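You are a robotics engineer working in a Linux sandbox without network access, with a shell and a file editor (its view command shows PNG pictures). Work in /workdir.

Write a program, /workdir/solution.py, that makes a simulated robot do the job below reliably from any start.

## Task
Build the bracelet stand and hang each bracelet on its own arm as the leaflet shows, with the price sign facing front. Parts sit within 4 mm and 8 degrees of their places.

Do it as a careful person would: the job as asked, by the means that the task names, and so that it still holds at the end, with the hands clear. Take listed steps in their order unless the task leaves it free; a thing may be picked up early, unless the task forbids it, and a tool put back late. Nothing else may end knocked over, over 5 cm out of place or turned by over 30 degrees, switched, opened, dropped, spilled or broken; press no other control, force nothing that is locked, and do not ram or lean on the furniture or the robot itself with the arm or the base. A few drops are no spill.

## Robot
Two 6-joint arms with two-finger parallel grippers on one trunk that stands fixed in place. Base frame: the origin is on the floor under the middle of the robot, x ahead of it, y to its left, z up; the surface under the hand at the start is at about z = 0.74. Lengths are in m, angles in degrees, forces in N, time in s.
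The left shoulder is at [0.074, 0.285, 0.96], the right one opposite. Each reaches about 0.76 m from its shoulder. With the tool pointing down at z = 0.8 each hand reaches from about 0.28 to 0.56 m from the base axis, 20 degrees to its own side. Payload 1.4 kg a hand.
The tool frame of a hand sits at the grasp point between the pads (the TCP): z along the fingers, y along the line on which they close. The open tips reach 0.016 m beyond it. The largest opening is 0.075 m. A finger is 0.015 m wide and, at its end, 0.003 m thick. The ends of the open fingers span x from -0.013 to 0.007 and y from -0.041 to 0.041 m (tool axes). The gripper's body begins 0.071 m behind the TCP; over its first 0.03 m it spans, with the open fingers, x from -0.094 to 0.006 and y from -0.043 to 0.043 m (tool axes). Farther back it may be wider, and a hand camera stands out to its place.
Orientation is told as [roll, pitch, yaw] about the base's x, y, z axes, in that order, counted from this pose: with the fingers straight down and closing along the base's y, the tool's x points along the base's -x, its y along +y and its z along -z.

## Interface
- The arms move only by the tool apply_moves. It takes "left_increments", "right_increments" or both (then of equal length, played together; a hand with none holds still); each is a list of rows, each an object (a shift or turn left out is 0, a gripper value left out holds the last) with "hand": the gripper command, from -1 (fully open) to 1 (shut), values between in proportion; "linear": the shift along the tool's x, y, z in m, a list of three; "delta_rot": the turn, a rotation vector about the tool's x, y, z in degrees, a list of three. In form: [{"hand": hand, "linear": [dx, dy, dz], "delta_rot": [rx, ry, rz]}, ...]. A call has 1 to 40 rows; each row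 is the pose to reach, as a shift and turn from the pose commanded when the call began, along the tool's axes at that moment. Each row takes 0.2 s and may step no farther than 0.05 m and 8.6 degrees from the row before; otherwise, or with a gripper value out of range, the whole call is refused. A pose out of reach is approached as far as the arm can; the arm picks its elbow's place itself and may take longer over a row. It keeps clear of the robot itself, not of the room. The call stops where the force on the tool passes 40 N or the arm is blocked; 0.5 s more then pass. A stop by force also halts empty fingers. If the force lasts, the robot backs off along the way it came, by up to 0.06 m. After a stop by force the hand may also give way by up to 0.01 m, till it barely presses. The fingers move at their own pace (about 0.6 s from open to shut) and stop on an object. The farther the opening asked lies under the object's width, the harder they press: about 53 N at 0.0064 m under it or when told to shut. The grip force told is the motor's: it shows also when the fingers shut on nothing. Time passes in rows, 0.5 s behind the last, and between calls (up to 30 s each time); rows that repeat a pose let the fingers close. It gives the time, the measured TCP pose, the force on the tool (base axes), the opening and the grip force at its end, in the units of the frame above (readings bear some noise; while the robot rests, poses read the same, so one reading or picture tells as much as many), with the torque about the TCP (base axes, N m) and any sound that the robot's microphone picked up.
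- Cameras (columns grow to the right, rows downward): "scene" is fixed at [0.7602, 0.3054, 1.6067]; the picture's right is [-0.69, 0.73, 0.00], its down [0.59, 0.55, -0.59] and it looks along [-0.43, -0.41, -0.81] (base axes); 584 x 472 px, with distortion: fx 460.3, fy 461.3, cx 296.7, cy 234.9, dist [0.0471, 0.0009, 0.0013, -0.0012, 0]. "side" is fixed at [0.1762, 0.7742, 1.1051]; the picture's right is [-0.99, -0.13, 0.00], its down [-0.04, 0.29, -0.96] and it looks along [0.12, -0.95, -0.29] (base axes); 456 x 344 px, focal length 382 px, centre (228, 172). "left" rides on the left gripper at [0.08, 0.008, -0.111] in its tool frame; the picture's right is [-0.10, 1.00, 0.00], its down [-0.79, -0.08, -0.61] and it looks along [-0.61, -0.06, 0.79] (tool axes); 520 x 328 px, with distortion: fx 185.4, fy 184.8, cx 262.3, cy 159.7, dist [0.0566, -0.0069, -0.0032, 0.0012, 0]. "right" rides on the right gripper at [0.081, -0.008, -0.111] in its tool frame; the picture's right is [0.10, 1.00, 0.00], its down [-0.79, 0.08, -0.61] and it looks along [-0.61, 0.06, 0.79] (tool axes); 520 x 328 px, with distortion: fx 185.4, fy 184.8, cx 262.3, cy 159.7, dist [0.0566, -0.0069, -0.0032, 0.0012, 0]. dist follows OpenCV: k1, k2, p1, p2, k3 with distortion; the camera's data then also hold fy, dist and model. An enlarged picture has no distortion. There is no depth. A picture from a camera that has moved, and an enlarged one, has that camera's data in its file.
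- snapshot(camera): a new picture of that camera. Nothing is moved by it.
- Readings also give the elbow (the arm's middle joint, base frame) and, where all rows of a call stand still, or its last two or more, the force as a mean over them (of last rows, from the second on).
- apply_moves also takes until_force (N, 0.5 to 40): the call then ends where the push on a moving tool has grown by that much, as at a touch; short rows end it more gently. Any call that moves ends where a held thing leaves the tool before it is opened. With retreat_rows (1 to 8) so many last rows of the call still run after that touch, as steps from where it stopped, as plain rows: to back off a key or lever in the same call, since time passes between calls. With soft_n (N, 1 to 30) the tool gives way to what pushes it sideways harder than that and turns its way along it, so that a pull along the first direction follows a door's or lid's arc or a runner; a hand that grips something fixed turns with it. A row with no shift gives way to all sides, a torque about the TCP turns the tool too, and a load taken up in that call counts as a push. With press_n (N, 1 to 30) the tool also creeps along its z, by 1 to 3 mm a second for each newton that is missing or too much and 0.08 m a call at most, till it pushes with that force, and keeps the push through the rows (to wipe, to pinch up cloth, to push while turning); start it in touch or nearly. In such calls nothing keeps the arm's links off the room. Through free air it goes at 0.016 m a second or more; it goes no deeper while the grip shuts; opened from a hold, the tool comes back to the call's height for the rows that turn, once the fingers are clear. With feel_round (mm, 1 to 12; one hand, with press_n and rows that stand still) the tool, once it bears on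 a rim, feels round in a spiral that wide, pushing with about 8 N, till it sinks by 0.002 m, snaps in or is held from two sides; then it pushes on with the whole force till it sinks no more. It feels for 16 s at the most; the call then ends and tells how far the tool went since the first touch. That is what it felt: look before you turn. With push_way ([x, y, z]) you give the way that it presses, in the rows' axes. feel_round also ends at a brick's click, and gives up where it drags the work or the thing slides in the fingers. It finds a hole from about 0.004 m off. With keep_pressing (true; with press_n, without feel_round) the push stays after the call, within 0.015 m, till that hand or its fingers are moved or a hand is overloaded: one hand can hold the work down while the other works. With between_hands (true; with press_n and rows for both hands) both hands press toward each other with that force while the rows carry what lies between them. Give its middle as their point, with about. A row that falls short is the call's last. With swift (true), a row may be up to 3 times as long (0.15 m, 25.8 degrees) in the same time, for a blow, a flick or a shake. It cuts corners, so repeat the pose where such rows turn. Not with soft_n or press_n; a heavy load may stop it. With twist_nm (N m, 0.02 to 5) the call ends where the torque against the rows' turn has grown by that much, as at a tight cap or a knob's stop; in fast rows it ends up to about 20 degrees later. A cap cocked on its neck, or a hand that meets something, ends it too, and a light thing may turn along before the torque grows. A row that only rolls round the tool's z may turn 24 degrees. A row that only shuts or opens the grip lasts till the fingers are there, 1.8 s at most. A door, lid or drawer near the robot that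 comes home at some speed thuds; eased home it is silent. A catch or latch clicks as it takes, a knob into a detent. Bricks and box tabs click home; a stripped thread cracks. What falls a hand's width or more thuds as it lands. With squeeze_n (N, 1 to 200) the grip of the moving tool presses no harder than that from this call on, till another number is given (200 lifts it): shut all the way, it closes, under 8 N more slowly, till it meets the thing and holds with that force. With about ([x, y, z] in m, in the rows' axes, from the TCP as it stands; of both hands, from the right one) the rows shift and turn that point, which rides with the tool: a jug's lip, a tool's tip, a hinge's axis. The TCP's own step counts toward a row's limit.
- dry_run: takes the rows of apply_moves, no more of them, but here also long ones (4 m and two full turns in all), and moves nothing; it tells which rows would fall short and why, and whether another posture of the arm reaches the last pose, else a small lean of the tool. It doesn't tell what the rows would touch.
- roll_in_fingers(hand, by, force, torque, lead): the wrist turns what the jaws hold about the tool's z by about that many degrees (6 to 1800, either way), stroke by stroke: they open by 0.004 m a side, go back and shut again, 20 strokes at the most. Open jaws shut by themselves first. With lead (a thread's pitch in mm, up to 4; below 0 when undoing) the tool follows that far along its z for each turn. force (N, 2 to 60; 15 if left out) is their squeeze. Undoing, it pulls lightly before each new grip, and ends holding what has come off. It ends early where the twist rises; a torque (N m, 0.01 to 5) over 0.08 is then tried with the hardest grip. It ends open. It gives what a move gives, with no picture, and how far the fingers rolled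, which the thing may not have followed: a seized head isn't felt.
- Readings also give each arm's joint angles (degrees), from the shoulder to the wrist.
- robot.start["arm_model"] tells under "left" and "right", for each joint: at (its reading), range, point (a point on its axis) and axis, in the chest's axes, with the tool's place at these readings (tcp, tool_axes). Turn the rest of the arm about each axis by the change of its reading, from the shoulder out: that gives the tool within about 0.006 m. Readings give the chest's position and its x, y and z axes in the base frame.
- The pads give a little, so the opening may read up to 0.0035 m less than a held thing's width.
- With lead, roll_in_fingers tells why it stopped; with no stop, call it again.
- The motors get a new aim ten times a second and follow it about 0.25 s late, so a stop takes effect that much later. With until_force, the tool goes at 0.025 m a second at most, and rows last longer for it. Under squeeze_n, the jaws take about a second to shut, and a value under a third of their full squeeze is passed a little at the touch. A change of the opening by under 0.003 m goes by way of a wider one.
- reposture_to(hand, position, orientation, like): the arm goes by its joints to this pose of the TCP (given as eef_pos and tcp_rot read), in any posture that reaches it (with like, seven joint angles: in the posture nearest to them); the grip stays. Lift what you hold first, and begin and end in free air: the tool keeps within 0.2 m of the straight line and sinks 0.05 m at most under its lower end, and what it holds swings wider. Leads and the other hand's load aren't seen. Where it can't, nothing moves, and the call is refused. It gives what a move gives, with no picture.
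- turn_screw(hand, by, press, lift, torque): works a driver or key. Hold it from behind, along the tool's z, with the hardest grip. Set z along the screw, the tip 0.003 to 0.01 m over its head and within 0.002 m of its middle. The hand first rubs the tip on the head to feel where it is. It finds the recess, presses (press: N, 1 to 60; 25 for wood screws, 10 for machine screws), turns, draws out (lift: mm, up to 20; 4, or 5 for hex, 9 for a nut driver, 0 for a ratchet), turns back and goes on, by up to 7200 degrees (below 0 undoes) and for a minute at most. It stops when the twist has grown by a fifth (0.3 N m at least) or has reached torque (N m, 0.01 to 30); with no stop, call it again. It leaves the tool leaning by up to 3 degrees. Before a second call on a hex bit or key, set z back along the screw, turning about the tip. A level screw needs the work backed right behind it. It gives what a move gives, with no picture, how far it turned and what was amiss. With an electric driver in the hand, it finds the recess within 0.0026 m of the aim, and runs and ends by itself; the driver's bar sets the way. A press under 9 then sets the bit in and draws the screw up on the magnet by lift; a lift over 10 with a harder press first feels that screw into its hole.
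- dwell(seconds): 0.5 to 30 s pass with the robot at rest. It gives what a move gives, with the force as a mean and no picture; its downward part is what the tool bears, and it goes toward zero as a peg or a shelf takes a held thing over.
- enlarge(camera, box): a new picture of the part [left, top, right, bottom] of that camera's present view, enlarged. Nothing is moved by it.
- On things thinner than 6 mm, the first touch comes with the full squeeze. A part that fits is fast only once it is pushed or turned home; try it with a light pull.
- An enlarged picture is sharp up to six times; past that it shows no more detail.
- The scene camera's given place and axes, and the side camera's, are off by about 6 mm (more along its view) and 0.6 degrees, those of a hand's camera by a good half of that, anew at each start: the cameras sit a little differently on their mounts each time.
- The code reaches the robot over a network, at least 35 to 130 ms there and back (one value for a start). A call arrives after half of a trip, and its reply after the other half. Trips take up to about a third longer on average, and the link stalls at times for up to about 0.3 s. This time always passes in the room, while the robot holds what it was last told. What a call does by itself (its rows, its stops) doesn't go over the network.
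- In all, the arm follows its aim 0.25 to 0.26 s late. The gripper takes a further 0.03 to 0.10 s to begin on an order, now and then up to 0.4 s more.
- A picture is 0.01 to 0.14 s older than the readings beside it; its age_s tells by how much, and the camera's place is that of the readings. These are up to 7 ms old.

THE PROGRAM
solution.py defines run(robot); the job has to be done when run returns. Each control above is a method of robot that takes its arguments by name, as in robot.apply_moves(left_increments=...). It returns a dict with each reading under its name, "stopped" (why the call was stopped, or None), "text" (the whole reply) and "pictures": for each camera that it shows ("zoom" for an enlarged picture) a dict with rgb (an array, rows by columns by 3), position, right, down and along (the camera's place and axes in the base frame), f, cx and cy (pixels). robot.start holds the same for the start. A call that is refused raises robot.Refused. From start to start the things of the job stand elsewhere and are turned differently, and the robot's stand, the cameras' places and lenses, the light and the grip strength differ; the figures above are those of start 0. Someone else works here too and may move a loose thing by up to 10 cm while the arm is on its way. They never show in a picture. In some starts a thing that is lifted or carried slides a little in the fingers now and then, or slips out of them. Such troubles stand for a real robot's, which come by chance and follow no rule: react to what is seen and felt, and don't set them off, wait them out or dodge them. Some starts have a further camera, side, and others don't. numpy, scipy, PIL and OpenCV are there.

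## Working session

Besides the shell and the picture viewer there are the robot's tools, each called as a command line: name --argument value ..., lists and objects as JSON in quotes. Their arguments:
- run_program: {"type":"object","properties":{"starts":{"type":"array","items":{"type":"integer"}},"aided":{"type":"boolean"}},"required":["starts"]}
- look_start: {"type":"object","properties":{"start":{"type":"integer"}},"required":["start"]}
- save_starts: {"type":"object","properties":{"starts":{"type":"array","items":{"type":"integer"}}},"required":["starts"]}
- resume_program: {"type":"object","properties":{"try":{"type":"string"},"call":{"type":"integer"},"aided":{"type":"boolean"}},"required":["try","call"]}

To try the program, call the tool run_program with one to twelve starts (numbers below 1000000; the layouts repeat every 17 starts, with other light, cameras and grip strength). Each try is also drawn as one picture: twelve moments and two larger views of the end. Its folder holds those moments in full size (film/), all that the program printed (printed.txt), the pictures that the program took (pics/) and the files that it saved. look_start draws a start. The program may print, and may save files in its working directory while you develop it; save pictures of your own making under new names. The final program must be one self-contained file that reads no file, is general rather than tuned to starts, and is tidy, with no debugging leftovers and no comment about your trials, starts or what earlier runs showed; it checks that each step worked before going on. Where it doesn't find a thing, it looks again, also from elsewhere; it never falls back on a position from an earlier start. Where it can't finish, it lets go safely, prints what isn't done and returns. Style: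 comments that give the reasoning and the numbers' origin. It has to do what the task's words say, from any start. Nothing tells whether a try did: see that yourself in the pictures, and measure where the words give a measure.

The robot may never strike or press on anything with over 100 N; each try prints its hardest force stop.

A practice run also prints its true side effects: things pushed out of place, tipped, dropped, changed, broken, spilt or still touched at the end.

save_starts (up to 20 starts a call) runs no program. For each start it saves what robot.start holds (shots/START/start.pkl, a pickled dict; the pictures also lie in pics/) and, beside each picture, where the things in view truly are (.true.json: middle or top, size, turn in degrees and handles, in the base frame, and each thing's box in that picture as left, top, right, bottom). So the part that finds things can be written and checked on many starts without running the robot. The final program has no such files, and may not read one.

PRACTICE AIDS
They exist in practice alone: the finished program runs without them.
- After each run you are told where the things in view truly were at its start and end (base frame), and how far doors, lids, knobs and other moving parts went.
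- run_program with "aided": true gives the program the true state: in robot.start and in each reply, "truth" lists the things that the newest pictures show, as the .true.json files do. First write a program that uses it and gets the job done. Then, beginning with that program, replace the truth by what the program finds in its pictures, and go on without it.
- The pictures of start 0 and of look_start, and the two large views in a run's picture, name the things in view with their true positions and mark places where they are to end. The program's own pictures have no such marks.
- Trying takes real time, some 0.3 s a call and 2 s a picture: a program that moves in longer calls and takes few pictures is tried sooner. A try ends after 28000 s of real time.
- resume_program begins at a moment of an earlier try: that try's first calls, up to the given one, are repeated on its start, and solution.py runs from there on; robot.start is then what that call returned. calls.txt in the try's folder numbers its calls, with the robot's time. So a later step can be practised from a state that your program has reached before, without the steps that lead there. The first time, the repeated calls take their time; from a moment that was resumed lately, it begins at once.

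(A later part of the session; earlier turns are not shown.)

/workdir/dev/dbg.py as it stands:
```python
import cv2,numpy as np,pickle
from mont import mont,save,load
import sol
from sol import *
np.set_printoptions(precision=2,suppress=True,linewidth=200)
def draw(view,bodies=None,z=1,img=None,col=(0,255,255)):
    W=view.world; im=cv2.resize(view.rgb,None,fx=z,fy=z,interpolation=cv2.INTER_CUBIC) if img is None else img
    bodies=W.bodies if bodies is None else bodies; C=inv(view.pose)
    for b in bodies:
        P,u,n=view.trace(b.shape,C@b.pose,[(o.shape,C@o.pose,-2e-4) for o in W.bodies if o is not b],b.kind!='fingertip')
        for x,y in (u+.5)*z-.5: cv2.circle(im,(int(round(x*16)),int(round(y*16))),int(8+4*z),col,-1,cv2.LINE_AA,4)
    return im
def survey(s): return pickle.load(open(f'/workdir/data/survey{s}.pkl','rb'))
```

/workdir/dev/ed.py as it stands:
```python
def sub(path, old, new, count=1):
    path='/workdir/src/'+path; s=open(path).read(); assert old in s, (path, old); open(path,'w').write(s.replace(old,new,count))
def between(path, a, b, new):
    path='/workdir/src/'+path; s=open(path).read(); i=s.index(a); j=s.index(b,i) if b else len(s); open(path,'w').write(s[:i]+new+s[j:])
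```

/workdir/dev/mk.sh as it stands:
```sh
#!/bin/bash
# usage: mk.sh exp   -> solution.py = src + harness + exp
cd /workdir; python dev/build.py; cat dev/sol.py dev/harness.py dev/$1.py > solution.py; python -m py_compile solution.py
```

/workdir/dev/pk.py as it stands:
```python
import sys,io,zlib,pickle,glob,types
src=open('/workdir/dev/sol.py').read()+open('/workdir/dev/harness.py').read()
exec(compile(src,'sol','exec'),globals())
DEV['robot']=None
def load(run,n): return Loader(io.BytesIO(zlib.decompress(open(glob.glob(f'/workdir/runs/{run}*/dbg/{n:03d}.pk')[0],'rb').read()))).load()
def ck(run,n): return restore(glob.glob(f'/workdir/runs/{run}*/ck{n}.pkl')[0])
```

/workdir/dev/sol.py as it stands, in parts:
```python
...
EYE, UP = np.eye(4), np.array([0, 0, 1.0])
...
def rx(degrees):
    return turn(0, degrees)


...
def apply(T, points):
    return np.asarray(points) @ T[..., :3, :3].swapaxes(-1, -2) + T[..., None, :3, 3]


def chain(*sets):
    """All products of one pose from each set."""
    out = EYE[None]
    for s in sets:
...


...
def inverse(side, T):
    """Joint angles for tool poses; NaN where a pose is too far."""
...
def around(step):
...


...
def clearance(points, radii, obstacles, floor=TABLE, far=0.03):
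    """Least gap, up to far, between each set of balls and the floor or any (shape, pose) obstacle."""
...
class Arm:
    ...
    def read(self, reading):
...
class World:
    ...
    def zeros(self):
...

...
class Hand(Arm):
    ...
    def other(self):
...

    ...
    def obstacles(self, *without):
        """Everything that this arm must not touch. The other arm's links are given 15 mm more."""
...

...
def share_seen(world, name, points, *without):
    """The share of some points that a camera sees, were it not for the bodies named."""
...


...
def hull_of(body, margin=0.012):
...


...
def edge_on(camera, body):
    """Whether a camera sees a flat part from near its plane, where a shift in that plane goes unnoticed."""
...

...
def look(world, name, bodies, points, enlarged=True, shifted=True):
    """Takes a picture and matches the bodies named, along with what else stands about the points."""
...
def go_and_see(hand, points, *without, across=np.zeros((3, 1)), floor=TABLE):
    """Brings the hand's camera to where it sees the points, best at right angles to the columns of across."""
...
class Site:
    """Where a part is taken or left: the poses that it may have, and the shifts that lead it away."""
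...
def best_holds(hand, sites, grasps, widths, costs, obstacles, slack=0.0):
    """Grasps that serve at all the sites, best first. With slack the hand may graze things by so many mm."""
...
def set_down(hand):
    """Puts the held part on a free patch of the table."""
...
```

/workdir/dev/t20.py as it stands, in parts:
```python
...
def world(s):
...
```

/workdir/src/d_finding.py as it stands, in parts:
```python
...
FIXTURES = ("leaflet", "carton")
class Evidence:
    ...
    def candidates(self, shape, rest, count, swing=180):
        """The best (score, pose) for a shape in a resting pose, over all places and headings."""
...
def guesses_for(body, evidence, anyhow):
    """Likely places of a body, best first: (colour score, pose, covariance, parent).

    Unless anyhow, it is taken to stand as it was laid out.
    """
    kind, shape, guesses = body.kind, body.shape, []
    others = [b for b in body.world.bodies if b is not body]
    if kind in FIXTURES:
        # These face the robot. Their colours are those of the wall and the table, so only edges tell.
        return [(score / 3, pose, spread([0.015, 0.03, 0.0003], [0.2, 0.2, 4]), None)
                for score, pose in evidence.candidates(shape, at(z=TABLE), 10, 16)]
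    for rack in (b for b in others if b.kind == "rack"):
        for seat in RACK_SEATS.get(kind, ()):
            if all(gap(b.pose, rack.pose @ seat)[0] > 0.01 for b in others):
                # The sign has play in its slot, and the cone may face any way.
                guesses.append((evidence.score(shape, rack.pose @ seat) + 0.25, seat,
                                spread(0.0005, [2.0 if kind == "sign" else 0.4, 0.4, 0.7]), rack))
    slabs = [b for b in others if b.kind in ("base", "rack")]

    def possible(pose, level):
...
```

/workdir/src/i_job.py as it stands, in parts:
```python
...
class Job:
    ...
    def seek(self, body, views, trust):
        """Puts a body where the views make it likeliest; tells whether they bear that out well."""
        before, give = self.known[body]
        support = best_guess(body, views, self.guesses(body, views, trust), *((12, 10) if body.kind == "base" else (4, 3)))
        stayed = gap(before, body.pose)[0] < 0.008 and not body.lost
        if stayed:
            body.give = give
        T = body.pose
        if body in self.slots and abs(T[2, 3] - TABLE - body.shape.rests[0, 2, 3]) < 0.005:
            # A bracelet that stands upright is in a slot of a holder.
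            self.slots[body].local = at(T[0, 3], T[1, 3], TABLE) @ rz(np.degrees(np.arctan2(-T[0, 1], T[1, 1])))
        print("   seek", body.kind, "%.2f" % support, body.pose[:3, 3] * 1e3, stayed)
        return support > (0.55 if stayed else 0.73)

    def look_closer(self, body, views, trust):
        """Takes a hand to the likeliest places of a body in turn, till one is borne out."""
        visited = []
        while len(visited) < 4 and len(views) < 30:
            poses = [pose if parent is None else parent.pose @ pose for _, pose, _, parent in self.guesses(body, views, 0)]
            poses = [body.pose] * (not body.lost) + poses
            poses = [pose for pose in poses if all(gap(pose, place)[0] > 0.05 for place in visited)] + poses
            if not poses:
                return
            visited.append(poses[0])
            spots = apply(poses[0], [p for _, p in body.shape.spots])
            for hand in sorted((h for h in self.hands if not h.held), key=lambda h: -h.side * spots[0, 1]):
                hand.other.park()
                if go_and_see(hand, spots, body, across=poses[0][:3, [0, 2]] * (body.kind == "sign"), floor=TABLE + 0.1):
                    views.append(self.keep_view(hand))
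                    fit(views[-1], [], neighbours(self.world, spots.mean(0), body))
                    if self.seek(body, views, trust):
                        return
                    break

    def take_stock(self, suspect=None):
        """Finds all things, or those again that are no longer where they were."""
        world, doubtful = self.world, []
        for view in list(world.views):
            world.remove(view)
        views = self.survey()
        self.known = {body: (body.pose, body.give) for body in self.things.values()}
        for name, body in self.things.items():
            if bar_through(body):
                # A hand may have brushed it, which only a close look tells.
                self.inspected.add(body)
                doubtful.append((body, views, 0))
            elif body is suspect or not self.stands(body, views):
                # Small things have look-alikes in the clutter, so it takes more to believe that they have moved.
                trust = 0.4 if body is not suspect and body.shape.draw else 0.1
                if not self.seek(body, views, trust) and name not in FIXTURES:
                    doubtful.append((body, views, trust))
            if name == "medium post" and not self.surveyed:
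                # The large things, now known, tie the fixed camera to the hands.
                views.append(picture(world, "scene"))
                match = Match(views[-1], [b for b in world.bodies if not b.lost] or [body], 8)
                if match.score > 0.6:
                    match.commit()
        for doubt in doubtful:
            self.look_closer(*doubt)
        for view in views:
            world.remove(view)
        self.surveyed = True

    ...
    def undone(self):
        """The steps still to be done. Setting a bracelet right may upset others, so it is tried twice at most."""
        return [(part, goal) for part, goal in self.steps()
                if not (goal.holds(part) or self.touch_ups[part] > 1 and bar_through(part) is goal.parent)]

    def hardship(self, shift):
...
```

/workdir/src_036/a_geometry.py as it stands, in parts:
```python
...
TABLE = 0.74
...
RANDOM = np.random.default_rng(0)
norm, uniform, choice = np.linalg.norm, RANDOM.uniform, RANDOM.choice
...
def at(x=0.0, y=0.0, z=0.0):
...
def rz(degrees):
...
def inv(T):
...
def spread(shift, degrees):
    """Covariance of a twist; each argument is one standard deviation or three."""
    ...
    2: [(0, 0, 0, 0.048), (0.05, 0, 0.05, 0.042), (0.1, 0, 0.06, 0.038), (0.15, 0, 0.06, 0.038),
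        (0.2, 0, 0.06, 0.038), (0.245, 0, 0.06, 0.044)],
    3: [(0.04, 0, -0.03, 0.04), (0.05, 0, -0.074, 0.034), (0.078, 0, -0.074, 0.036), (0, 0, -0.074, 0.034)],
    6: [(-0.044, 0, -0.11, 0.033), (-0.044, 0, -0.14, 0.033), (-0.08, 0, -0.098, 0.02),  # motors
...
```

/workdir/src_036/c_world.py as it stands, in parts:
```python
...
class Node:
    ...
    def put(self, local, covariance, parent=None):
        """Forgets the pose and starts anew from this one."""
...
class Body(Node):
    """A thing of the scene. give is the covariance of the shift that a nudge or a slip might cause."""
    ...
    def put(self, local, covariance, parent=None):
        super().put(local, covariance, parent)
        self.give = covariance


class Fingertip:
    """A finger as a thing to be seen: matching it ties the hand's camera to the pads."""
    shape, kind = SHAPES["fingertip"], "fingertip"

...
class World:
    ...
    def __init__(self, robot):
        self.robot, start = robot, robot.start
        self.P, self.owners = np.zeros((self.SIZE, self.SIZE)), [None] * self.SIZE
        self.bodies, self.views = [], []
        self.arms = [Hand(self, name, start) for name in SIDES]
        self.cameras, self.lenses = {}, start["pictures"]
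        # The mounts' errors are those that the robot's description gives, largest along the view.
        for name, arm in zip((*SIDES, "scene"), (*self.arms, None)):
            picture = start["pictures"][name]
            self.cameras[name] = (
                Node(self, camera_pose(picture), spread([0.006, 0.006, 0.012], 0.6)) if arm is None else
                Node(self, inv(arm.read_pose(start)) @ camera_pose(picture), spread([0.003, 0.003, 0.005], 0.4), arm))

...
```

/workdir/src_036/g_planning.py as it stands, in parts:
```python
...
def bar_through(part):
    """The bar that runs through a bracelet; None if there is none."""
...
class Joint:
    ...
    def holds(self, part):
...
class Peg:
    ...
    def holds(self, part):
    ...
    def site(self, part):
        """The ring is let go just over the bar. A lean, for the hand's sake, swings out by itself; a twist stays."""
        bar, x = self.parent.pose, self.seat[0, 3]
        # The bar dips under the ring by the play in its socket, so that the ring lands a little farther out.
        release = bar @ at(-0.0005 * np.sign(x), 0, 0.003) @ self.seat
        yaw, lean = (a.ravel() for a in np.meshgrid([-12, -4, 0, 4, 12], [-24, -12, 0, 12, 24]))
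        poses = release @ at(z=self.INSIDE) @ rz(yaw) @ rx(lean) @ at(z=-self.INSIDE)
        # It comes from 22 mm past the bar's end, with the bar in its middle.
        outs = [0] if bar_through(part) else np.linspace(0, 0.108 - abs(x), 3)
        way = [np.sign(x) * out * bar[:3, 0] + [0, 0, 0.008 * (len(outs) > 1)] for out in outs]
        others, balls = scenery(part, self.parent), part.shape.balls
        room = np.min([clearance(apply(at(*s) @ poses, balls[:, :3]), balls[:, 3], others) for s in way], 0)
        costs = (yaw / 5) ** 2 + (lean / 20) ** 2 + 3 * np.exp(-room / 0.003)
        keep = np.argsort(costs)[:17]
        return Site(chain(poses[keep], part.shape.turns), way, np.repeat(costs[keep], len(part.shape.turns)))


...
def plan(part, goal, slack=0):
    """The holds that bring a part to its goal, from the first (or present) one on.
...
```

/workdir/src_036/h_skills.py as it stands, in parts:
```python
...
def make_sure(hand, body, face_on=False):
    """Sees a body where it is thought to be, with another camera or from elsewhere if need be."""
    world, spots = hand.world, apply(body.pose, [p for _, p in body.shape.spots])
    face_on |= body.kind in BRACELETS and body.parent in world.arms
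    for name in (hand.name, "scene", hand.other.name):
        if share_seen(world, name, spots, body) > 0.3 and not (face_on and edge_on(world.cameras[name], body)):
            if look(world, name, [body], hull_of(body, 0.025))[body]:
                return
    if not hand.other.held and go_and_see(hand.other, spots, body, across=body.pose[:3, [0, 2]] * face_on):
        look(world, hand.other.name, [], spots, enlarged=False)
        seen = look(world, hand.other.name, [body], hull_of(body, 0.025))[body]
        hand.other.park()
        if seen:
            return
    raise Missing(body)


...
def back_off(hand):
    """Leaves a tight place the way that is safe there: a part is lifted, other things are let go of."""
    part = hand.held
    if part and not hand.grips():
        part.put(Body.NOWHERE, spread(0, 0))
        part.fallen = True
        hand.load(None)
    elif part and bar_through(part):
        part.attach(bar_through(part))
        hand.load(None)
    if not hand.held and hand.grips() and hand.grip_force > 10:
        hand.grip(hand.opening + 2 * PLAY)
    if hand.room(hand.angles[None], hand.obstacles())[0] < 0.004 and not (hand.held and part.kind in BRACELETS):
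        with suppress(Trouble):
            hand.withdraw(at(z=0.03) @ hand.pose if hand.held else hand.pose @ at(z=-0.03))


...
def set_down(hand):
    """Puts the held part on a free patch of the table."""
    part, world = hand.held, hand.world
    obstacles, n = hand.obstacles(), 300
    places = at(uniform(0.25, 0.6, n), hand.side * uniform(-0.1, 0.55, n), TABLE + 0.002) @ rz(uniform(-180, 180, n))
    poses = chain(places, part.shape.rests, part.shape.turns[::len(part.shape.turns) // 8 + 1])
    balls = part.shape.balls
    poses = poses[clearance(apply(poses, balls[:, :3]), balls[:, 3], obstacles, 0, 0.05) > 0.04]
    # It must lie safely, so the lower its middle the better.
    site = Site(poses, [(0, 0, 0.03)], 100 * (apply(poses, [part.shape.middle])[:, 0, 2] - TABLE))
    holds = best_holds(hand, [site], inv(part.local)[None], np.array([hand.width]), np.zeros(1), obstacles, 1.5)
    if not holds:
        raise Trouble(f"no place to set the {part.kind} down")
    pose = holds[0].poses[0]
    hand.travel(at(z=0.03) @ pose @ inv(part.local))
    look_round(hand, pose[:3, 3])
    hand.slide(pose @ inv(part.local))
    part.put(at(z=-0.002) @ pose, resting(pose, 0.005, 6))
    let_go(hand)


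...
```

```bash
cd /workdir; grep -n "joint 4 at its end" runs/0[23]*/log.txt | cut -c1-250; grep -l "out of reach" runs/0[23]*/log.txt; python - <<'E'
import sys; sys.path.insert(0,'dev')
from pk import *
for n in (108,140,142):
    job,*m=ck('037_start90',n); h=job.world.arms[1]
    print(n,h.q,h.angles,inverse(-1,h.command))
E
```

```text
runs/026_start4/log.txt:969:  >> 991 dry_run ['right hand would fall short: row 15, 16 (row 15: joint 4 at its end (1 is at the shoulder); short by 0.003 m and 1.0 degrees; another posture of the arm reaches the last pose)']
runs/027_start17/log.txt:986:  >> 655 dry_run ['left hand would fall short: row 16, 17 (row 16: joint 4 at its end (1 is at the shoulder); short by 0.004 m and 0.0 degrees; another posture of the arm reaches the last pose)']
runs/027_start17/log.txt:1479:  >> 1003 dry_run ['left hand would fall short: row 16, 17, 18, 19, 20, 21, 22 (row 16: joint 4 at its end (1 is at the shoulder); short by 0.009 m and 1.0 degrees; another posture of the arm reaches the last pose)']
runs/027_start27/log.txt:352:  >> 381 dry_run ['left hand would fall short: row 15, 16, 17, 18, 19, 20, 21, 22, 23 (row 15: joint 4 at its end (1 is at the shoulder); short by 0.011 m and 0.0 degrees; another posture of the arm reaches the last pose)
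runs/031_start45/log.txt:306:  >> 312 dry_run ['right hand would fall short: row 13, 14, 15, 16, 17 (row 13: joint 4 at its end (1 is at the shoulder); short by 0.005 m and 1.0 degrees; no clear posture reaches the last pose from here; it does with t
runs/031_start45/log.txt:654:  >> 669 dry_run ['right hand would fall short: row 15, 16, 17, 18, 19, 20, 21, 22, 23, 24, 25 (row 15: joint 4 at its end (1 is at the shoulder); short by 0.02 m and 1.0 degrees; no clear posture reaches the last pose fr
runs/033_start50/log.txt:545:  >> 531 dry_run ['left hand would fall short: row 16, 17 (row 16: joint 4 at its end (1 is at the shoulder); short by 0.004 m and 0.0 degrees; another posture of the arm reaches the last pose)']
runs/033_start62/log.txt:670:  >> 653 dry_run ['right hand would fall short: row 12, 13, 14, 15, 16, 17, 18 (row 12: joint 4 at its end (1 is at the shoulder); short by 0.01 m and 1.0 degrees; no clear posture reaches the last pose from here; it does
runs/034_start61/log.txt:235:  >> 248 dry_run ['left hand would fall short: row 16 (row 16: joint 4 at its end (1 is at the shoulder); short by 0.003 m and 1.0 degrees; another posture of the arm reaches the last pose)']
runs/036_start80/log.txt:56:  >> 132 dry_run ['right hand would fall short: row 36, 37, 38, 39, 40 (row 36: joint 4 at its end (1 is at the shoulder); short by 0.032 m and 321.0 degrees; another posture of the arm reaches the last pose)']
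runs/037_start79/log.txt:711:  >> 736 dry_run ['right hand would fall short: row 14, 15, 16, 17, 18, 19, 20 (row 14: joint 4 at its end (1 is at the shoulder); short by 0.008 m and 1.0 degrees; another posture of the arm reaches the last pose)']
runs/037_start89/log.txt:135:  >> 189 dry_run ['right hand would fall short: row 14, 15, 16, 17 (row 14: joint 4 at its end (1 is at the shoulder); short by 0.003 m and 1.0 degrees; another posture of the arm reaches the last pose)']
runs/037_start90/log.txt:133:  >> 133 dry_run ['right hand would fall short: row 33, 34, 35, 36 (row 33: joint 4 at its end (1 is at the shoulder); short by 0.004 m and 0.0 degrees; another posture of the arm reaches the last pose)']
runs/037_start90/log.txt:146:  >> 141 dry_run ['right hand would fall short: row 4, 5, 6, 7, 8, 9, 10 (row 4: joint 4 at its end (1 is at the shoulder); short by 0.005 m and 0.0 degrees; no clear posture reaches the last pose from here; it does with 
runs/037_start90/log.txt:147:  >> 142 dry_run ['right hand would fall short: row 11, 12 (row 11: joint 4 at its end (1 is at the shoulder); short by 0.01 m and 0.0 degrees; another posture of the arm reaches the last pose)']
runs/037_start90/log.txt:151:  >> 143 dry_run ['right hand would fall short: row 4, 5, 6, 7, 8, 9, 10 (row 4: joint 4 at its end (1 is at the shoulder); short by 0.005 m and 0.0 degrees; no clear posture reaches the last pose from here; it does with 
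runs/022_start4/log.txt
runs/024_start4/log.txt
runs/026_start4/log.txt
runs/026_start9/log.txt
runs/027_start17/log.txt
runs/027_start22/log.txt
runs/027_start25/log.txt
runs/027_start26/log.txt
runs/027_start28/log.txt
runs/031_start34/log.txt
runs/033_start48/log.txt
runs/033_start62/log.txt
runs/034_start51/log.txt
runs/036_start73/log.txt
108 [ 23.2  23.6 127.  -39.1  16.4   5. ] [ 21.4  24.4 126.8 -35.4  14.7   6.2] [ 23.2  23.5 127.  -39.5  16.7   4.9]
140 [ 24.1  82.9  65.4 -86.  -18.8  91.7] [ 22.   83.6  65.1 -81.8 -20.1  93.4] [ 24.1  82.4  64.7 -86.4 -18.5  92.2]
142 [ 24.1  82.9  65.4 -86.  -18.8  91.7] [ 22.   83.6  65.1 -81.8 -20.1  93.4] [ 24.1  82.4  64.7 -86.4 -18.5  92.2]
```

```bash
cd /workdir; sed -n 405,462p runs/037_start79/log.txt | grep -v nudge | cut -c1-170; echo; awk '/DONE blue/{f=1} f' runs/037_start69/log.txt | grep -v "nudge\|  p[0-9]" | cut -c1-150 | head -90
```

```text
   threaded [-0.2 -0.1  5.4]
  slide c383 miss [-0.3 -0.1  0.5] 0.2 deg Fz 1 w 10.3 kg 0.43
   placed [-0.2  0.3  0.5]
  slide c385 miss [ 0.9  0.5 -1.3] 0.3 deg Fz 1 w 25.3 
  p136 c386 right f191 bar True 0.99/0.93/106 moved 1.1/0.2 +5/5
  p137 c387 right f323 blue True 0.99/0.94/77 moved 0.4/1.3 +4/4
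DONE blue 27 [ 0.  -0.6 -0.4 -0.6 -9.8  0.4]
checkpoint 387 t 842.4
pick c387 t842 cpu50 right cost 6.8 at [ 18.  -15.1  31.6] orange
  p138 c389 right f191 orange True 0.86/0.78/56 moved 5.5/1.1 +0/1
  p139 c391 right f320 orange True 0.65/0.49/130 moved 1.4/1.1 +0/1
  slide c392 miss [ 0.2 -0.5  1.5] 0.2 deg Fz -0 w 25.3 
  p140 c393 right f291 orange True 0.75/0.64/127 moved 0.8/0.5 +0/1
  slide c394 miss [1.4 2.  2.1] 0.4 deg Fz 0 w 25.3 
  TRUTH 395 orange stone bracelet [-1.  0.  0. -3.]
  slide c396 miss [-0.1 -0.2 -1. ] 0.1 deg Fz 0 w 10.9 kg 0.37
  p141 c397 scene f2290 orange True 0.81/0.58/151 moved 9.4/3.2 +1/1
take_over c397 t877 cpu61 left cost 7.8 at [  3.9 -30.7  23.7] orange
  p142 c400 scene f1932 orange True 0.94/0.81/273 moved 8.0/8.2 
  p143 c402 left f191 orange True 0.98/0.95/50 moved 9.9/0.8 
  p144 c404 left f330 orange True 0.88/0.76/172 moved 2.0/0.8 
  slide c405 miss [0.5 0.4 2. ] 0.4 deg Fz -1 w 25.3 
  p145 c406 left f313 orange True 0.90/0.82/168 moved 0.6/0.2 
  slide c407 miss [-0.7 -2.  -0.5] 0.3 deg Fz -0 w 25.3 
  slide c410 miss [-1.4 -0.6  0.6] 0.4 deg Fz 0 w 24.9 
  p146 c411 left f292 orange True 0.94/0.85/158 moved 1.8/2.7 
hang c411 t922 cpu71 left cost 6.8 at [  2.8 -30.3  22.8] orange
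   twist 4 lean 24
  p147 c415 left f292 orange True 0.97/0.90/161 moved 0.8/0.6 +3/3
  p148 c416 left f191 bar True 0.94/0.77/95 moved 0.2/0.1; orange True 0.92/0.78/104 moved 0.1/0.1 +6/6
  p149 c418 left f191 bar True 0.95/0.78/93 moved 0.4/0.1; orange True 0.91/0.77/104 moved 0.0/0.0 +6/6
  p150 c419 left f290 orange True 0.94/0.87/162 moved 0.2/0.1 +4/4
  p151 c420 left f342 orange True 0.98/0.96/190 moved 0.1/0.1; bar True 0.96/0.90/168 moved 0.3/0.1 +4/4
   doubt 0.73
  slide c421 miss [ 0.5  0.8 -0.7] 0.3 deg Fz 1 w 11.6 kg 0.39
  p152 c422 left f253 orange True 0.93/0.74/103 moved 0.2/0.1; bar True 0.99/0.96/143 moved 0.9/0.1 +5/5
   doubt 0.70
   threaded [0.5 0.  6.6]
  slide c423 miss [0.3 1.3 0.7] 0.4 deg Fz 1 w 11.6 kg 0.39
   placed [ 1.3 -0.2  0.7]
  slide c424 miss [-0.3  1.  -1.4] 0.3 deg Fz 0 w 11.6 kg 0.38
   placed [ 1.   0.4 -1.4]
  slide c425 miss [-0.4  0.9 -1.3] 0.3 deg Fz 1 w 11.6 kg 0.38
   placed [ 0.8  0.5 -1.3]
  slide c426 miss [ 0.2  0.4 -0.2] 0.1 deg Fz 0 w 11.6 kg 0.38
   placed [ 0.4 -0.2 -0.2]
  TRUTH 428 orange stone bracelet [ 2. -4. -1. -9.]
  slide c428 miss [-0.9 -1.  -3.2] 0.2 deg Fz -0 w 25.5 
  p153 c429 left f191 bar True 0.90/0.67/96 moved 1.2/0.2 +6/6
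  p154 c430 left f454 orange True 0.97/0.92/176 moved 0.8/3.1 +5/6
DONE orange 43 [ -1.2  -1.1  -0.9  -1.   -5.2 -10.7]
checkpoint 430 t 972.8
pick c430 t973 cpu84 right cost 4.9 at [-17.7   0.   37.7] red
  p155 c434 right f191 red True 0.98/0.90/50 moved 1.8/0.3 
  p156 c436 right f342 red True 0.98/0.90/86 moved 0.8/0.2 
  slide c437 miss [-0.3 -0.   1. ] 0.1 deg Fz 0 w 24.9 
  p157 c438 right f322 red True 0.98/0.90/85 moved 0.2/0.1 
  slide c439 miss [-1.1 -0.8  0.3] 0.2 deg Fz -0 w 24.9 

DONE blue 27 [-0.2  0.  -0.4 -1.2 -8.3  1.4]
checkpoint 453 t 1019.8
pick c453 t1020 cpu56 left cost 5.5 at [-15.6  13.6  35.5] orange
  slide c460 miss [ 0.  -0.2  0.1] 0.3 deg Fz 0 w 25.2 
  slide c462 miss [-0.8 -0.6  0.6] 0.1 deg Fz 0 w 25.2 
  slide c464 miss [0.1 0.  0.3] 0.2 deg Fz -1 w 11.2 kg 0.34
hang c465 t1062 cpu56 left cost 6.0 at [-16.6  12.7  36.8] orange
   twist 4 lean 0
   doubt 0.65
  slide c473 miss [-1.4  1.5 -0.7] 0.5 deg Fz 1 w 10.9 kg 0.37
   doubt 0.80
   threaded [-0.   2.6  6.8]
  slide c475 miss [-1.2  1.1 -0.1] 0.3 deg Fz -0 w 10.9 kg 0.40
   placed [ 1.   1.3 -0.1]
  slide c476 miss [-0.6  0.8 -1.6] 0.1 deg Fz 0 w 10.9 kg 0.40
   placed [ 0.7  0.6 -1.6]
  slide c477 miss [ 0.9 -0.8  3.1] 0.2 deg Fz 0 w 10.9 kg 0.40
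   placed [-0.8 -0.9  3.1]
  slide c478 miss [ 1.6 -0.8  3.2] 0.3 deg Fz 0 w 10.9 kg 0.39
   placed [-0.7 -1.6  3.2]
  slide c479 miss [-1.5  0.2 -2.3] 0.3 deg Fz -1 w 10.9 kg 0.40
   placed [ 0.1  1.5 -2.3]
  TRUTH 481 orange stone bracelet [-3.  0.  0.  0.]
  slide c481 miss [-0.7 -0.7 -1.9] 0.4 deg Fz 0 w 24.8 
DONE orange 30 [-1.1 -2.8 -0.1  0.4 -3.2  5. ]
checkpoint 483 t 1093.5
pick c483 t1094 cpu69 right cost 5.8 at [-15.3 -15.1  34.9] red
  slide c489 miss [ 0.1 -1.3 -0.8] 0.3 deg Fz -0 w 25.2 
  slide c491 miss [-0.5  0.4  0. ] 0.2 deg Fz -1 w 25.2 
  slide c493 miss [-0.1 -0.  -0.2] 0.0 deg Fz -0 w 11.2 kg 0.35
hang c494 t1132 cpu70 right cost 6.1 at [-15.2 -15.8  33.9] red
   twist 4 lean 12
   doubt 0.70
  slide c502 miss [-0.7 -0.7  0.1] 0.3 deg Fz -0 w 11.2 kg 0.34
   doubt 0.78
   threaded [-0.3  1.4  7.7]
  slide c504 miss [-2.8 -2.1 -3.1] 0.6 deg Fz -1 w 11.2 kg 0.39
   placed [-2.2  2.6 -3.1]
  slide c505 miss [-1.9 -1.4 -1.9] 0.3 deg Fz 0 w 11.2 kg 0.39
   placed [-1.5  1.8 -1.9]
  slide c506 miss [-1.  -0.6 -0.8] 0.2 deg Fz -1 w 11.2 kg 0.40
   placed [-0.6  0.9 -0.8]
  TRUTH 507 orange stone bracelet [-3. -1.  0.  2.]
  slide c508 miss [0.9 1.1 1.2] 0.5 deg Fz 0 w 25.2 
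DONE red 27 [-0.9  1.   0.1  0.4 -8.6  6.9]
checkpoint 510 t 1162.5
pick c510 t1162 cpu83 left cost 3.7 at [-12.1   0.   40.3] black
  >> 515 dry_run ['every row is in reach']
  slide c518 miss [1.8 2.  0.1] 0.2 deg Fz -0 w 24.8 
  slide c520 miss [ 0.4 -0.8  0.1] 0.4 deg Fz 1 w 24.8 
  slide c522 miss [-0.1  0.2  0.5] 0.1 deg Fz 0 w 10.1 kg 0.34
hang c523 t1208 cpu84 left cost 4.0 at [-10.    0.6  40.2] black
   twist -0 lean -0
   doubt 0.69
  slide c532 miss [-1.2  1.2 -0.8] 0.5 deg Fz -1 w 10.1 kg 0.25
   doubt 0.94
   threaded [1.3 1.7 6.5]
  slide c534 miss [-1.  -0.   0.8] 0.2 deg Fz 0 w 10.1 kg 0.27
   placed [-0.1  1.   0.8]
  slide c536 miss [-0.1 -0.6 -0.6] 0.3 deg Fz -0 w 25.2 
DONE black 28 [-1.4 -1.6 -1.1  0.3 -3.1  0.8]
checkpoint 538 t 1237.6
pick c538 t1238 cpu101 left cost 5.1 at [ 6.8  0.  41.3] green
  slide c543 miss [-1.1 -0.1  0.2] 0.1 deg Fz -1 w 25.2 
  slide c545 miss [-0.3 -0.5 -0.9] 0.4 deg Fz -1 w 25.2 
  slide c547 miss [-1.4 -0.4 -1.9] 0.2 deg Fz 0 w 10.1 kg 0.38
go_and_see c547 t1273 cpu101 right green
take_over c553 t1298 cpu112 right cost 3.7 at [-11.1   0.   40.6] green
  slide c561 miss [-0.7 -0.4 -0. ] 0.5 deg Fz -0 w 25.2 
  slide c563 miss [-1.5  1.   1.5] 0.8 deg Fz 1 w 25.2 
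  slide c566 miss [ 0.1 -0.4 -0.9] 0.4 deg Fz -1 w 25.2 
hang c567 t1345 cpu112 right cost 4.2 at [-12.1  -0.6  38.7] green
   twist -0 lean 0
   doubt 0.57
  slide c577 miss [-0.2  0.   0.2] 0.3 deg Fz 0 w 10.1 kg 0.39
   doubt 0.92
   threaded [-0.5  0.6  6.9]
  slide c579 miss [-0.7  0.1  0.9] 0.1 deg Fz -0 w 10.1 kg 0.39
   placed [0.1 0.7 0.9]
  slide c581 miss [-0.3  0.  -1. ] 0.1 deg Fz 1 w 25.2 
DONE green 45 [ 0.5  0.4 -0.   0.2 -8.3  0.3]
go_and_see c609 t1458 cpu117 left pink
   seek pink 0.95 [362.8  99.  933.8] True
go_and_see c612 t1474 cpu119 right blue
   seek blue 0.89 [357.2  -5.5 934.1] True
go_and_see c615 t1491 cpu122 left black
   seek black 0.96 [438.7  94.9 878.1] True
go_and_see c618 t1506 cpu125 right green
   seek green 0.96 [430.6  -9.1 878.2] True
go_and_see c621 t1523 cpu128 left orange
```

```bash
cd /workdir; cat dev/t53.py; cat > dev/t54.py <<'E'
import re,sys,glob,numpy as np
rows=[]
for d in sorted(sum((glob.glob(f'/workdir/runs/{r}*') for r in sys.argv[1:]),[])):
    try: L=open(d+'/log.txt').read()
    except: continue
    t=re.search(r'truth: (.*)',L)
    if not t: continue
    T={m[0]:(int(m[1]),int(m[2])) for m in re.findall(r'(\w{3}) (\d+)/(-?\d+)',t[1])}
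    last={}
    for m in re.finditer(r'hang c\d+ t\d+ cpu\d+ (\w+) cost ([\d.]+) at \[(.*?)\] (\w+)\n\s+twist (-?\d+) lean (-?\d+)',L):
        last[m[4][:3]]=(m[1],float(m[2]),[float(x) for x in m[3].split()],int(m[5]),int(m[6]))
    for k,v in last.items():
        if k in T and T[k][0]<20: rows.append((d[-10:],k,*v,*T[k]))
for r in rows:
    if abs(r[-1])>=4 or r[-2]>=4 or r[5]!=0 : print(r)
A=np.array([(r[5],r[6],abs(r[4][1]),r[3],r[-2],r[-1]) for r in rows])
for name,s in (('plain',(A[:,0]==0)&(A[:,1]==0)&(A[:,2]<3)),('rolled',(A[:,0]==0)&(A[:,2]>=3)),('lean',(A[:,0]==0)&(A[:,1]!=0)),('twist',A[:,0]!=0)):
    print(name,s.sum(),'mm',A[s,4].mean().round(1),A[s,4].max(),'deg',abs(A[s,5]).mean().round(1),abs(A[s,5]).max())
E
python dev/t54.py 031 033 034 037
```

```text
import json,glob,sys,re,numpy as np,collections
rows=collections.defaultdict(list)
for d in sorted(sum((glob.glob(f'/workdir/runs/{r}*') for r in sys.argv[1:]),[])):
    try: T=json.load(open(d+'/truth.json'))
    except: continue
    b=next(t for t in T if t['name']=='stand base'); a=np.radians(b['yaw']); ex=np.array([np.cos(a),np.sin(a),0])
    bars=[t for t in T if ' bar' in t['name']]; log=open(d+'/log.txt').read()
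    for c in 'pink blue black green orange red'.split():
        t=next((t for t in T if t['name'].startswith(c)),None); m=re.findall(r'DONE %s \d+ \[(.*?)\]'%c,log)
        if not t or len(m)!=1: continue
        B=min(bars,key=lambda u:abs(u['centre'][2]-t['centre'][2]-.012)); e=np.array(t['centre'])-B['centre']; v=np.array(m[-1].split(),float); s=np.sign(e@ex)
        seg=log[log.rindex('hang c',0,log.index('DONE '+c)):log.index('DONE '+c)]
        pl=np.array(re.findall(r'placed \[(.*?)\]',seg)[-1].split(),float); tw,le=map(float,re.search(r'twist (\S+) lean (\S+)',seg).groups())
        sk=re.findall(r'seek %s \S+ \[(.*?)\]'%c,log)[-1]
        h=re.match(r'hang c\d+ t\d+ cpu\d+ (\w+) cost \S+ at \[(.*?)\]',seg)
        rows[c].append((abs(e@ex)*1e3-52,s*pl[0],-s*v[1],le,tw,d[-2:],h[1],h[2]))
for c,r in rows.items():
    A=np.array([x[:3] for x in r]); print(c,len(r),'true %.1f±%.1f placed %.1f±%.1f after-true %.1f±%.1f'%(A[:,0].mean(),A[:,0].std(),A[:,1].mean(),A[:,1].std(),(A[:,2]-A[:,0]).mean(),(A[:,2]-A[:,0]).std()),'corr %.2f'%np.corrcoef(A[:,0],A[:,1])[0,1])
    for x in r:
        if abs(x[0])>2.4: print('    true %.1f placed %.1f after %.1f lean %.0f twist %.0f'%x[:5],*x[5:])
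('33_start43', 'gre', 'left', 2.0, [-10.2, -0.1, 37.6], 0, 0, 4, 0)
('33_start49', 'pin', 'right', 0.3, [-14.0, -0.4, 41.1], 0, 0, 2, 5)
('33_start52', 'ora', 'left', 15.3, [-12.8, 3.0, 44.4], 0, 24, 2, 7)
('33_start52', 'red', 'right', 4.8, [-19.4, -13.1, 35.0], 0, 0, 4, -3)
('33_start62', 'bla', 'right', 3.1, [18.9, -21.4, 24.3], -4, -12, 2, -7)
('34_start58', 'red', 'right', 1.0, [-7.0, 0.3, 43.5], 0, 0, 5, 1)
('34_start60', 'blu', 'right', 0.4, [-2.7, 0.1, 42.8], 0, 0, 4, 1)
('37_start69', 'ora', 'left', 6.0, [-16.6, 12.7, 36.8], 4, 0, 3, 7)
('37_start69', 'red', 'right', 6.1, [-15.2, -15.8, 33.9], 4, 12, 1, 7)
('37_start79', 'ora', 'right', 4.7, [28.7, -13.8, 25.1], -4, -12, 3, -3)
plain 165 mm 1.5 5.0 deg 0.6 5.0
rolled 6 mm 1.5 4.0 deg 1.7 7.0
lean 3 mm 1.3 2.0 deg 2.7 7.0
twist 4 mm 2.2 3.0 deg 6.0 7.0
```

```bash
cd /workdir; python - <<'E'
import sys; sys.path.insert(0,'dev')
from ed import *
sub('d_finding.py','''        # These face the robot. Their colours are those of the wall and the table, so only edges tell.
        return [(score / 3, pose, spread([0.015, 0.03, 0.0003], [0.2, 0.2, 4]), None)
                for score, pose in evidence.candidates(shape, at(z=TABLE), 10, 16)]
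''','''        # These face the robot from behind the stand. They have the wall's and the table's colours, so only edges tell.
        nearest = max(b.pose[0, 3] + 0.13 for b in others if b.kind == "base")
        return [(score / 3, pose, spread([0.015, 0.03, 0.0003], [0.2, 0.2, 4]), None)
                for score, pose in evidence.candidates(shape, at(z=TABLE), 40, 16) if pose[0, 3] > nearest][:10]
''')
sub('i_job.py','''        return support > (0.55 if stayed else 0.73)
''','''        found = support > (0.55 if stayed or body.kind in FIXTURES else 0.73)
        if found and not self.surveyed and body.kind not in FIXTURES:
            self.world.ground.append(T[:2, 3])
        return found
''')
sub('i_job.py','''                if not self.seek(body, views, trust) and name not in FIXTURES:
                    doubtful.append((body, views, trust))
''','''                if self.seek(body, views, trust):
                    pass
                elif name in FIXTURES:
                    # In a wrong place it would hide the things that really are there.
                    body.forget()
                else:
                    doubtful.append((body, views, trust))
''')
sub('i_job.py','''                if self.seek(body, views, trust):
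                    pass
                elif name in FIXTURES:
                    # In a wrong place it would hide the things that really are there.
                    body.forget()
                else:
                    doubtful.append((body, views, trust))
''','''                found = self.seek(body, views, trust)
                if not found and name in FIXTURES:
                    # In a wrong place it would hide the things that really are there.
                    body.forget()
                elif not found:
                    doubtful.append((body, views, trust))
''')
sub('c_world.py','''        self.give = covariance

''','''        self.give = covariance

    def forget(self):
        self.put(self.NOWHERE, spread(0, 0))

''')
sub('h_skills.py','''        part.put(Body.NOWHERE, spread(0, 0))
''','''        part.forget()
''')
sub('c_world.py','''        self.bodies, self.views = [], []
''','''        # ground lists the places (x, y) at which things stood at first; between them there is table for sure.
        self.bodies, self.views, self.ground = [], [], []
''')
sub('h_skills.py','''    obstacles, n = hand.obstacles(), 300
    places = at(uniform(0.25, 0.6, n), hand.side * uniform(-0.1, 0.55, n), TABLE + 0.002) @ rz(uniform(-180, 180, n))
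''','''    obstacles, n = hand.obstacles(), 800
    spots = RANDOM.dirichlet(np.full(len(world.ground), 0.05), n) @ world.ground
    places = at(*spots.T, TABLE + 0.002) @ rz(uniform(-180, 180, n))
''')
between('h_skills.py','''    for name in (hand.name, "scene", hand.other.name):
        if share_seen''','''        look(world, hand.other.name, [], spots, enlarged=False)''','''    names = [name for name in (hand.name, "scene", hand.other.name) if share_seen(world, name, spots, body) > 0.3]
    best, verdicts = [name for name in names if not (face_on and edge_on(world.cameras[name], body))], []
    for name in best or names * bool(hand.other.held):
        verdicts.append(look(world, name, [body], hull_of(body, 0.025))[body])
        if verdicts[-1]:
            return
    # With both hands at the part there is no looking from elsewhere; it is enough that no view speaks against it.
    if hand.other.held is body and False not in verdicts:
        return
    if not hand.other.held and go_and_see(hand.other, spots, body, across=body.pose[:3, [0, 2]] * face_on):
''')
sub('i_job.py','''        """The steps still to be done. Setting a bracelet right may upset others, so it is tried twice at most."""
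        return [(part, goal) for part, goal in self.steps()
                if not (goal.holds(part) or self.touch_ups[part] > 1 and bar_through(part) is goal.parent)]
''','''        """The steps still to be done. Setting a bracelet right may upset others, so it comes last and twice at most."""
        steps = [(part, goal, bar_through(part) is goal.parent) for part, goal in self.steps() if not goal.holds(part)]
        return ([(part, goal) for part, goal, hangs in steps if not hangs]
                + [(part, goal) for part, goal, hangs in steps if hangs and self.touch_ups[part] < 2])
''')
sub('a_geometry.py','''        (0.2, 0, 0.06, 0.038), (0.245, 0, 0.06, 0.044)],
''','''        (0.2, 0, 0.06, 0.038), (0.245, 0, 0.06, 0.044), (0.065, 0, 0.014, 0.036), (0.125, 0, 0.03, 0.034),
        (0.185, 0, 0.045, 0.034)],
''')
sub('g_planning.py','costs = (yaw / 5) ** 2 +','costs = (yaw / 2.5) ** 2 +')
E
sed -n 1,32p src/h_skills.py; python dev/build.py; cat dev/t39.py; cat > dev/t55.py <<'E'
from pk import *
for run,n in (('037_start69',453),('037_start69',483),('037_start79',387),('037_start79',430),('037_start64',None)):
    if n is None: continue
    job,*m=ck(run,n); part,goal=job.undone()[0]; t=time.time(); holds=plan(part,goal); local=inv(goal.parent.pose)@holds[-1].poses[-1]
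    print(run,part.kind,[(h.hand.name,round(h.cost,1),(inv(h.grasp)[:3,3]*1e3).round()) for h in holds],"twist %.0f lean %.0f" % (np.degrees(np.arctan(local[1, 1] / local[0, 1])), np.degrees(np.arcsin(local[2, 1]))),'%.0fs'%(time.time()-t))
E
cd dev; export OMP_NUM_THREADS=1 OPENBLAS_NUM_THREADS=1; python t55.py
```

```text
# ------------------------------------------------------------------------------------- handling a part

def make_sure(hand, body, face_on=False):
    """Sees a body where it is thought to be, with another camera or from elsewhere if need be."""
    world, spots = hand.world, apply(body.pose, [p for _, p in body.shape.spots])
    face_on |= body.kind in BRACELETS and body.parent in world.arms
    names = [name for name in (hand.name, "scene", hand.other.name) if share_seen(world, name, spots, body) > 0.3]
    best, verdicts = [name for name in names if not (face_on and edge_on(world.cameras[name], body))], []
    for name in best or names * bool(hand.other.held):
        verdicts.append(look(world, name, [body], hull_of(body, 0.025))[body])
        if verdicts[-1]:
            return
    # With both hands at the part there is no looking from elsewhere; it is enough that no view speaks against it.
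    if hand.other.held is body and False not in verdicts:
        return
    if not hand.other.held and go_and_see(hand.other, spots, body, across=body.pose[:3, [0, 2]] * face_on):
        look(world, hand.other.name, [], spots, enlarged=False)
        seen = look(world, hand.other.name, [body], hull_of(body, 0.025))[body]
        hand.other.park()
        if seen:
            return
    raise Missing(body)


def look_round(hand, centre, *bodies):
    """Ties the hand to all that stands about a place, and makes sure of the bodies named."""
    for body, seen in look(hand.world, hand.name, bodies, centre[None], enlarged=False).items():
        if seen is False:
            make_sure(hand, body)

from dbg import *
from feas import layout
import time,sys,io,contextlib
def trial(s):
    job=Job(type('R',(),dict(start=load(s)))); W=job.world; t0=time.time()
    def sv():
        i=0; V=[]
        for h,k,r,p in survey(s):
            for a in W.arms: a.read(r)
            if k in('open','shut'):
                v=View(W,h,p); arm=W.cameras[h].parent; m=Match(v,[Fingertip(arm,1),Fingertip(arm,-1)],6,.8)
                if m.score>.55: m.commit()
                W.remove(v)
            elif k=='view':
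                if i%7!=1: V.append(View(W,h,p)); V[-1].attach(None)
                i+=1
        return V
    job.survey=sv; doubt=[]; job.look_closer=lambda b,*a:doubt.append(b.kind)
    pic=dict(load(s)['pictures']['scene']); 
    K=np.array([[pic['f'],0,pic['cx']],[0,pic['fy'],pic['cy']],[0,0,1]]); K2=K.copy(); K2[1,1]=K2[0,0]
    pic['rgb']=cv2.undistort(pic['rgb'],K,np.array(pic['dist']),None,K2)
    sol.picture=lambda w,n:View(w,n,pic)
    with contextlib.redirect_stdout(io.StringIO()): job.take_stock()
    L=layout(s); fix=L['base'][1]@inv(job.things['base'].pose); out=[]
    for n,b in job.things.items():
        c=[T for k,T in L.values() if k==b.kind]
        if c:
            d,a=gap(chain(np.array(c),b.shape.turns),fix@b.pose); i=np.argmin(d+a/1000)
            if d[i]>.012 or a[i]>8: out.append(f'{n} {d[i]*1e3:.0f}/{a[i]:.0f}')
    print(s,'base %.0f/%.0f'%tuple(np.array(gap(L['base'][1],job.things['base'].pose))*[1e3,1]),out,'doubt',doubt,'%.0fs'%(time.time()-t0),flush=True)
for s in sys.argv[1:]: trial(int(s))
037_start69 orange [('left', np.float64(5.7), array([-16.,   7.,  38.]))] twist -0 lean 0 12s
037_start69 red [('right', np.float64(5.6), array([-15., -17.,  34.]))] twist -0 lean 12 15s
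037_start79 orange [('left', np.float64(6.2), array([-15.,  15.,  35.]))] twist -0 lean -0 16s
037_start79 red [('right', np.float64(5.2), array([-18.,   0.,  37.]))] twist -0 lean -12 13s
```

```bash
cd /workdir; export OMP_NUM_THREADS=1 OPENBLAS_NUM_THREADS=1; bash dev/mk.sh exp3; cd dev; (python t39.py 0 1 2 3 4 5 6 7 8 > /tmp/a.txt 2>&1 &) ; python t39.py 9 10 11 12 13 14 15 16; sleep 15; cat /tmp/a.txt; cat > t56.py <<'E'
from pk import *
# set_down choice with the new places
for run,n in (('037_start79',548),('037_start88',294),('037_start88',184)):
    job,*m=ck(run,n); j0,*_=ck(run,min(int(f.split('ck')[-1][:-4]) for f in glob.glob(f'/workdir/runs/{run}/ck*.pkl')))
    job.world.ground=[b.pose[:2,3] for k,b in j0.things.items() if k not in FIXTURES and not b.lost]
    hand=next(h for h in job.hands if h.held)
    class Stop(Exception): pass
    def tr(pose,*a,**k): print(run,hand.name,hand.held.kind,(pose@hand.held.local)[:3,3]*1e3); raise Stop
    hand.travel=tr
    for _ in range(3):
        t=time.time()
        try: set_down(hand)
        except Stop: pass
        except Trouble as e: print(e)
        print(' %.1f s'%(time.time()-t))
E
python t56.py
```

```text
9 base 5/0 ['pink 1/10', 'blue 1/9', 'black 1/11', 'green 1/10', 'orange 1/9', 'red 1/9'] doubt [] 16s
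10 base 13/2 ['pink 5/9', 'black 3/11', 'green 2/10', 'orange 2/10'] doubt [] 16s
11 base 7/1 ['pink 1/10', 'blue 1/10', 'green 1/10', 'orange 1/9', 'red 2/11'] doubt [] 14s
12 base 5/1 ['pink 1/10', 'blue 1/9', 'black 1/10', 'green 0/10', 'orange 2/10', 'red 1/10'] doubt [] 13s
13 base 8/1 ['pink 1/10', 'blue 1/11', 'black 2/11', 'green 1/10', 'red 1/9'] doubt [] 15s
14 base 10/0 ['pink 1/10', 'blue 3/9', 'black 1/10', 'green 3/8', 'orange 2/10', 'red 2/10'] doubt [] 15s
15 base 11/0 ['pink 1/10', 'blue 3/10', 'black 1/10', 'green 1/10', 'orange 0/10'] doubt [] 17s
16 base 9/1 ['pink 2/10', 'blue 1/11', 'black 2/10', 'orange 2/11'] doubt ['red'] 15s
0 base 11/1 ['pink 1/9', 'blue 2/10', 'black 1/10', 'green 3/9', 'red 8/11'] doubt ['bar', 'red'] 17s
1 base 10/0 ['pink 2/8', 'blue 2/9', 'black 2/9', 'green 3/11', 'orange 2/9', 'red 3/8'] doubt [] 14s
2 base 13/1 ['pink 2/10', 'blue 1/9', 'black 2/8', 'green 3/9', 'orange 3/11', 'red 2/10'] doubt [] 15s
3 base 3/0 ['pink 1/9', 'blue 3/8', 'black 2/10', 'green 1/10', 'orange 2/10', 'red 3/10'] doubt [] 14s
4 base 12/1 ['pink 2/10', 'blue 2/8', 'black 1/10', 'green 4/10', 'orange 3/10', 'red 3/9'] doubt [] 15s
5 base 10/1 ['pink 1/11', 'blue 1/10', 'black 1/10', 'green 1/10', 'orange 4/11', 'red 2/10'] doubt [] 13s
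6 base 6/0 ['pink 1/9', 'blue 3/10', 'black 1/11', 'green 1/10', 'orange 2/10', 'red 3/9'] doubt [] 16s
7 base 2/0 ['pink 0/9', 'blue 2/10', 'black 2/8', 'green 1/10', 'orange 1/11', 'red 2/10'] doubt [] 16s
8 base 9/1 ['pink 1/10', 'blue 1/10', 'black 1/10', 'green 1/11', 'orange 2/10', 'red 3/11'] doubt [] 15s
set_down c36 t0 cpu0 left
037_start79 left green [350.3 209.7 818. ]
 0.3 s
set_down c36 t0 cpu1 left
037_start79 left green [348.9 183.8 818. ]
 0.3 s
set_down c36 t0 cpu1 left
037_start79 left green [349.3 131.1 818. ]
 0.3 s
set_down c37 t0 cpu1 right
no place to set the bar down
 0.0 s
set_down c37 t0 cpu1 right
no place to set the bar down
 0.0 s
set_down c37 t0 cpu1 right
no place to set the bar down
 0.0 s
set_down c37 t0 cpu1 left
no place to set the bar down
 0.0 s
set_down c37 t0 cpu2 left
no place to set the bar down
 0.0 s
set_down c37 t0 cpu2 left
no place to set the bar down
 0.0 s
```

```bash
cd /workdir/dev; export OMP_NUM_THREADS=1 OPENBLAS_NUM_THREADS=1; cat > t57.py <<'E'
from pk import *
for run,n in (('037_start88',294),('037_start88',184)):
    job,*m=ck(run,n); j0,*_=ck(run,min(int(f.split('ck')[-1][:-4]) for f in glob.glob(f'/workdir/runs/{run}/ck*.pkl')))
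    world=job.world; world.ground=[b.pose[:2,3] for k,b in j0.things.items() if k not in FIXTURES and not b.lost]
    hand=next(h for h in job.hands if h.held); part=hand.held; print(hand.name,part.local)
    for conc in (.05,.15,.4):
      for sides in (EYE,rx(around(90))):
        obstacles, n = hand.obstacles(), 800
        spots = RANDOM.dirichlet(np.full(len(world.ground), conc), n) @ world.ground
        places = at(*spots.T, TABLE + 0.002) @ rz(uniform(-180, 180, n))
        poses = chain(places, part.shape.rests, sides, part.shape.turns[::len(part.shape.turns) // 8 + 1])
        balls = part.shape.balls
        for need in (.04,.02):
            P = poses[clearance(apply(poses, balls[:, :3]), balls[:, 3], obstacles, 0, 0.05) > need]
            site = Site(P, [(0, 0, 0.03)])
            holds = best_holds(hand, [site], inv(part.local)[None], np.array([hand.width]), np.zeros(1), obstacles, 1.5)
            print(conc,len(poses),need,len(P),[(round(h.cost,1),h.poses[0][:3,3].round(2)) for h in holds])
E
python t57.py
```

```text
right [[-0.7 -0.8  0.  -0. ]
 [-0.  -0.  -1.  -0. ]
 [ 0.8 -0.7 -0.  -0. ]
 [ 0.   0.   0.   1. ]]
0.05 1600 0.04 0 []
0.05 1600 0.02 6 []
0.05 6400 0.04 0 []
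0.05 6400 0.02 40 []
0.15 1600 0.04 0 []
0.15 1600 0.02 2 []
0.15 6400 0.04 0 []
0.15 6400 0.02 32 []
0.4 1600 0.04 0 []
0.4 1600 0.02 0 []
0.4 6400 0.04 0 []
0.4 6400 0.02 0 []
left [[ 0.8 -0.6  0.1 -0. ]
 [-0.   0.2  1.   0. ]
 [-0.6 -0.8  0.2  0. ]
 [ 0.   0.   0.   1. ]]
0.05 1600 0.04 0 []
0.05 1600 0.02 8 []
0.05 6400 0.04 0 []
0.05 6400 0.02 24 [(np.float64(1.7), array([0.5, 0.1, 0.8]))]
0.15 1600 0.04 0 []
0.15 1600 0.02 2 []
0.15 6400 0.04 0 []
0.15 6400 0.02 0 []
0.4 1600 0.04 0 []
0.4 1600 0.02 0 []
0.4 6400 0.04 0 []
0.4 6400 0.02 0 []
```

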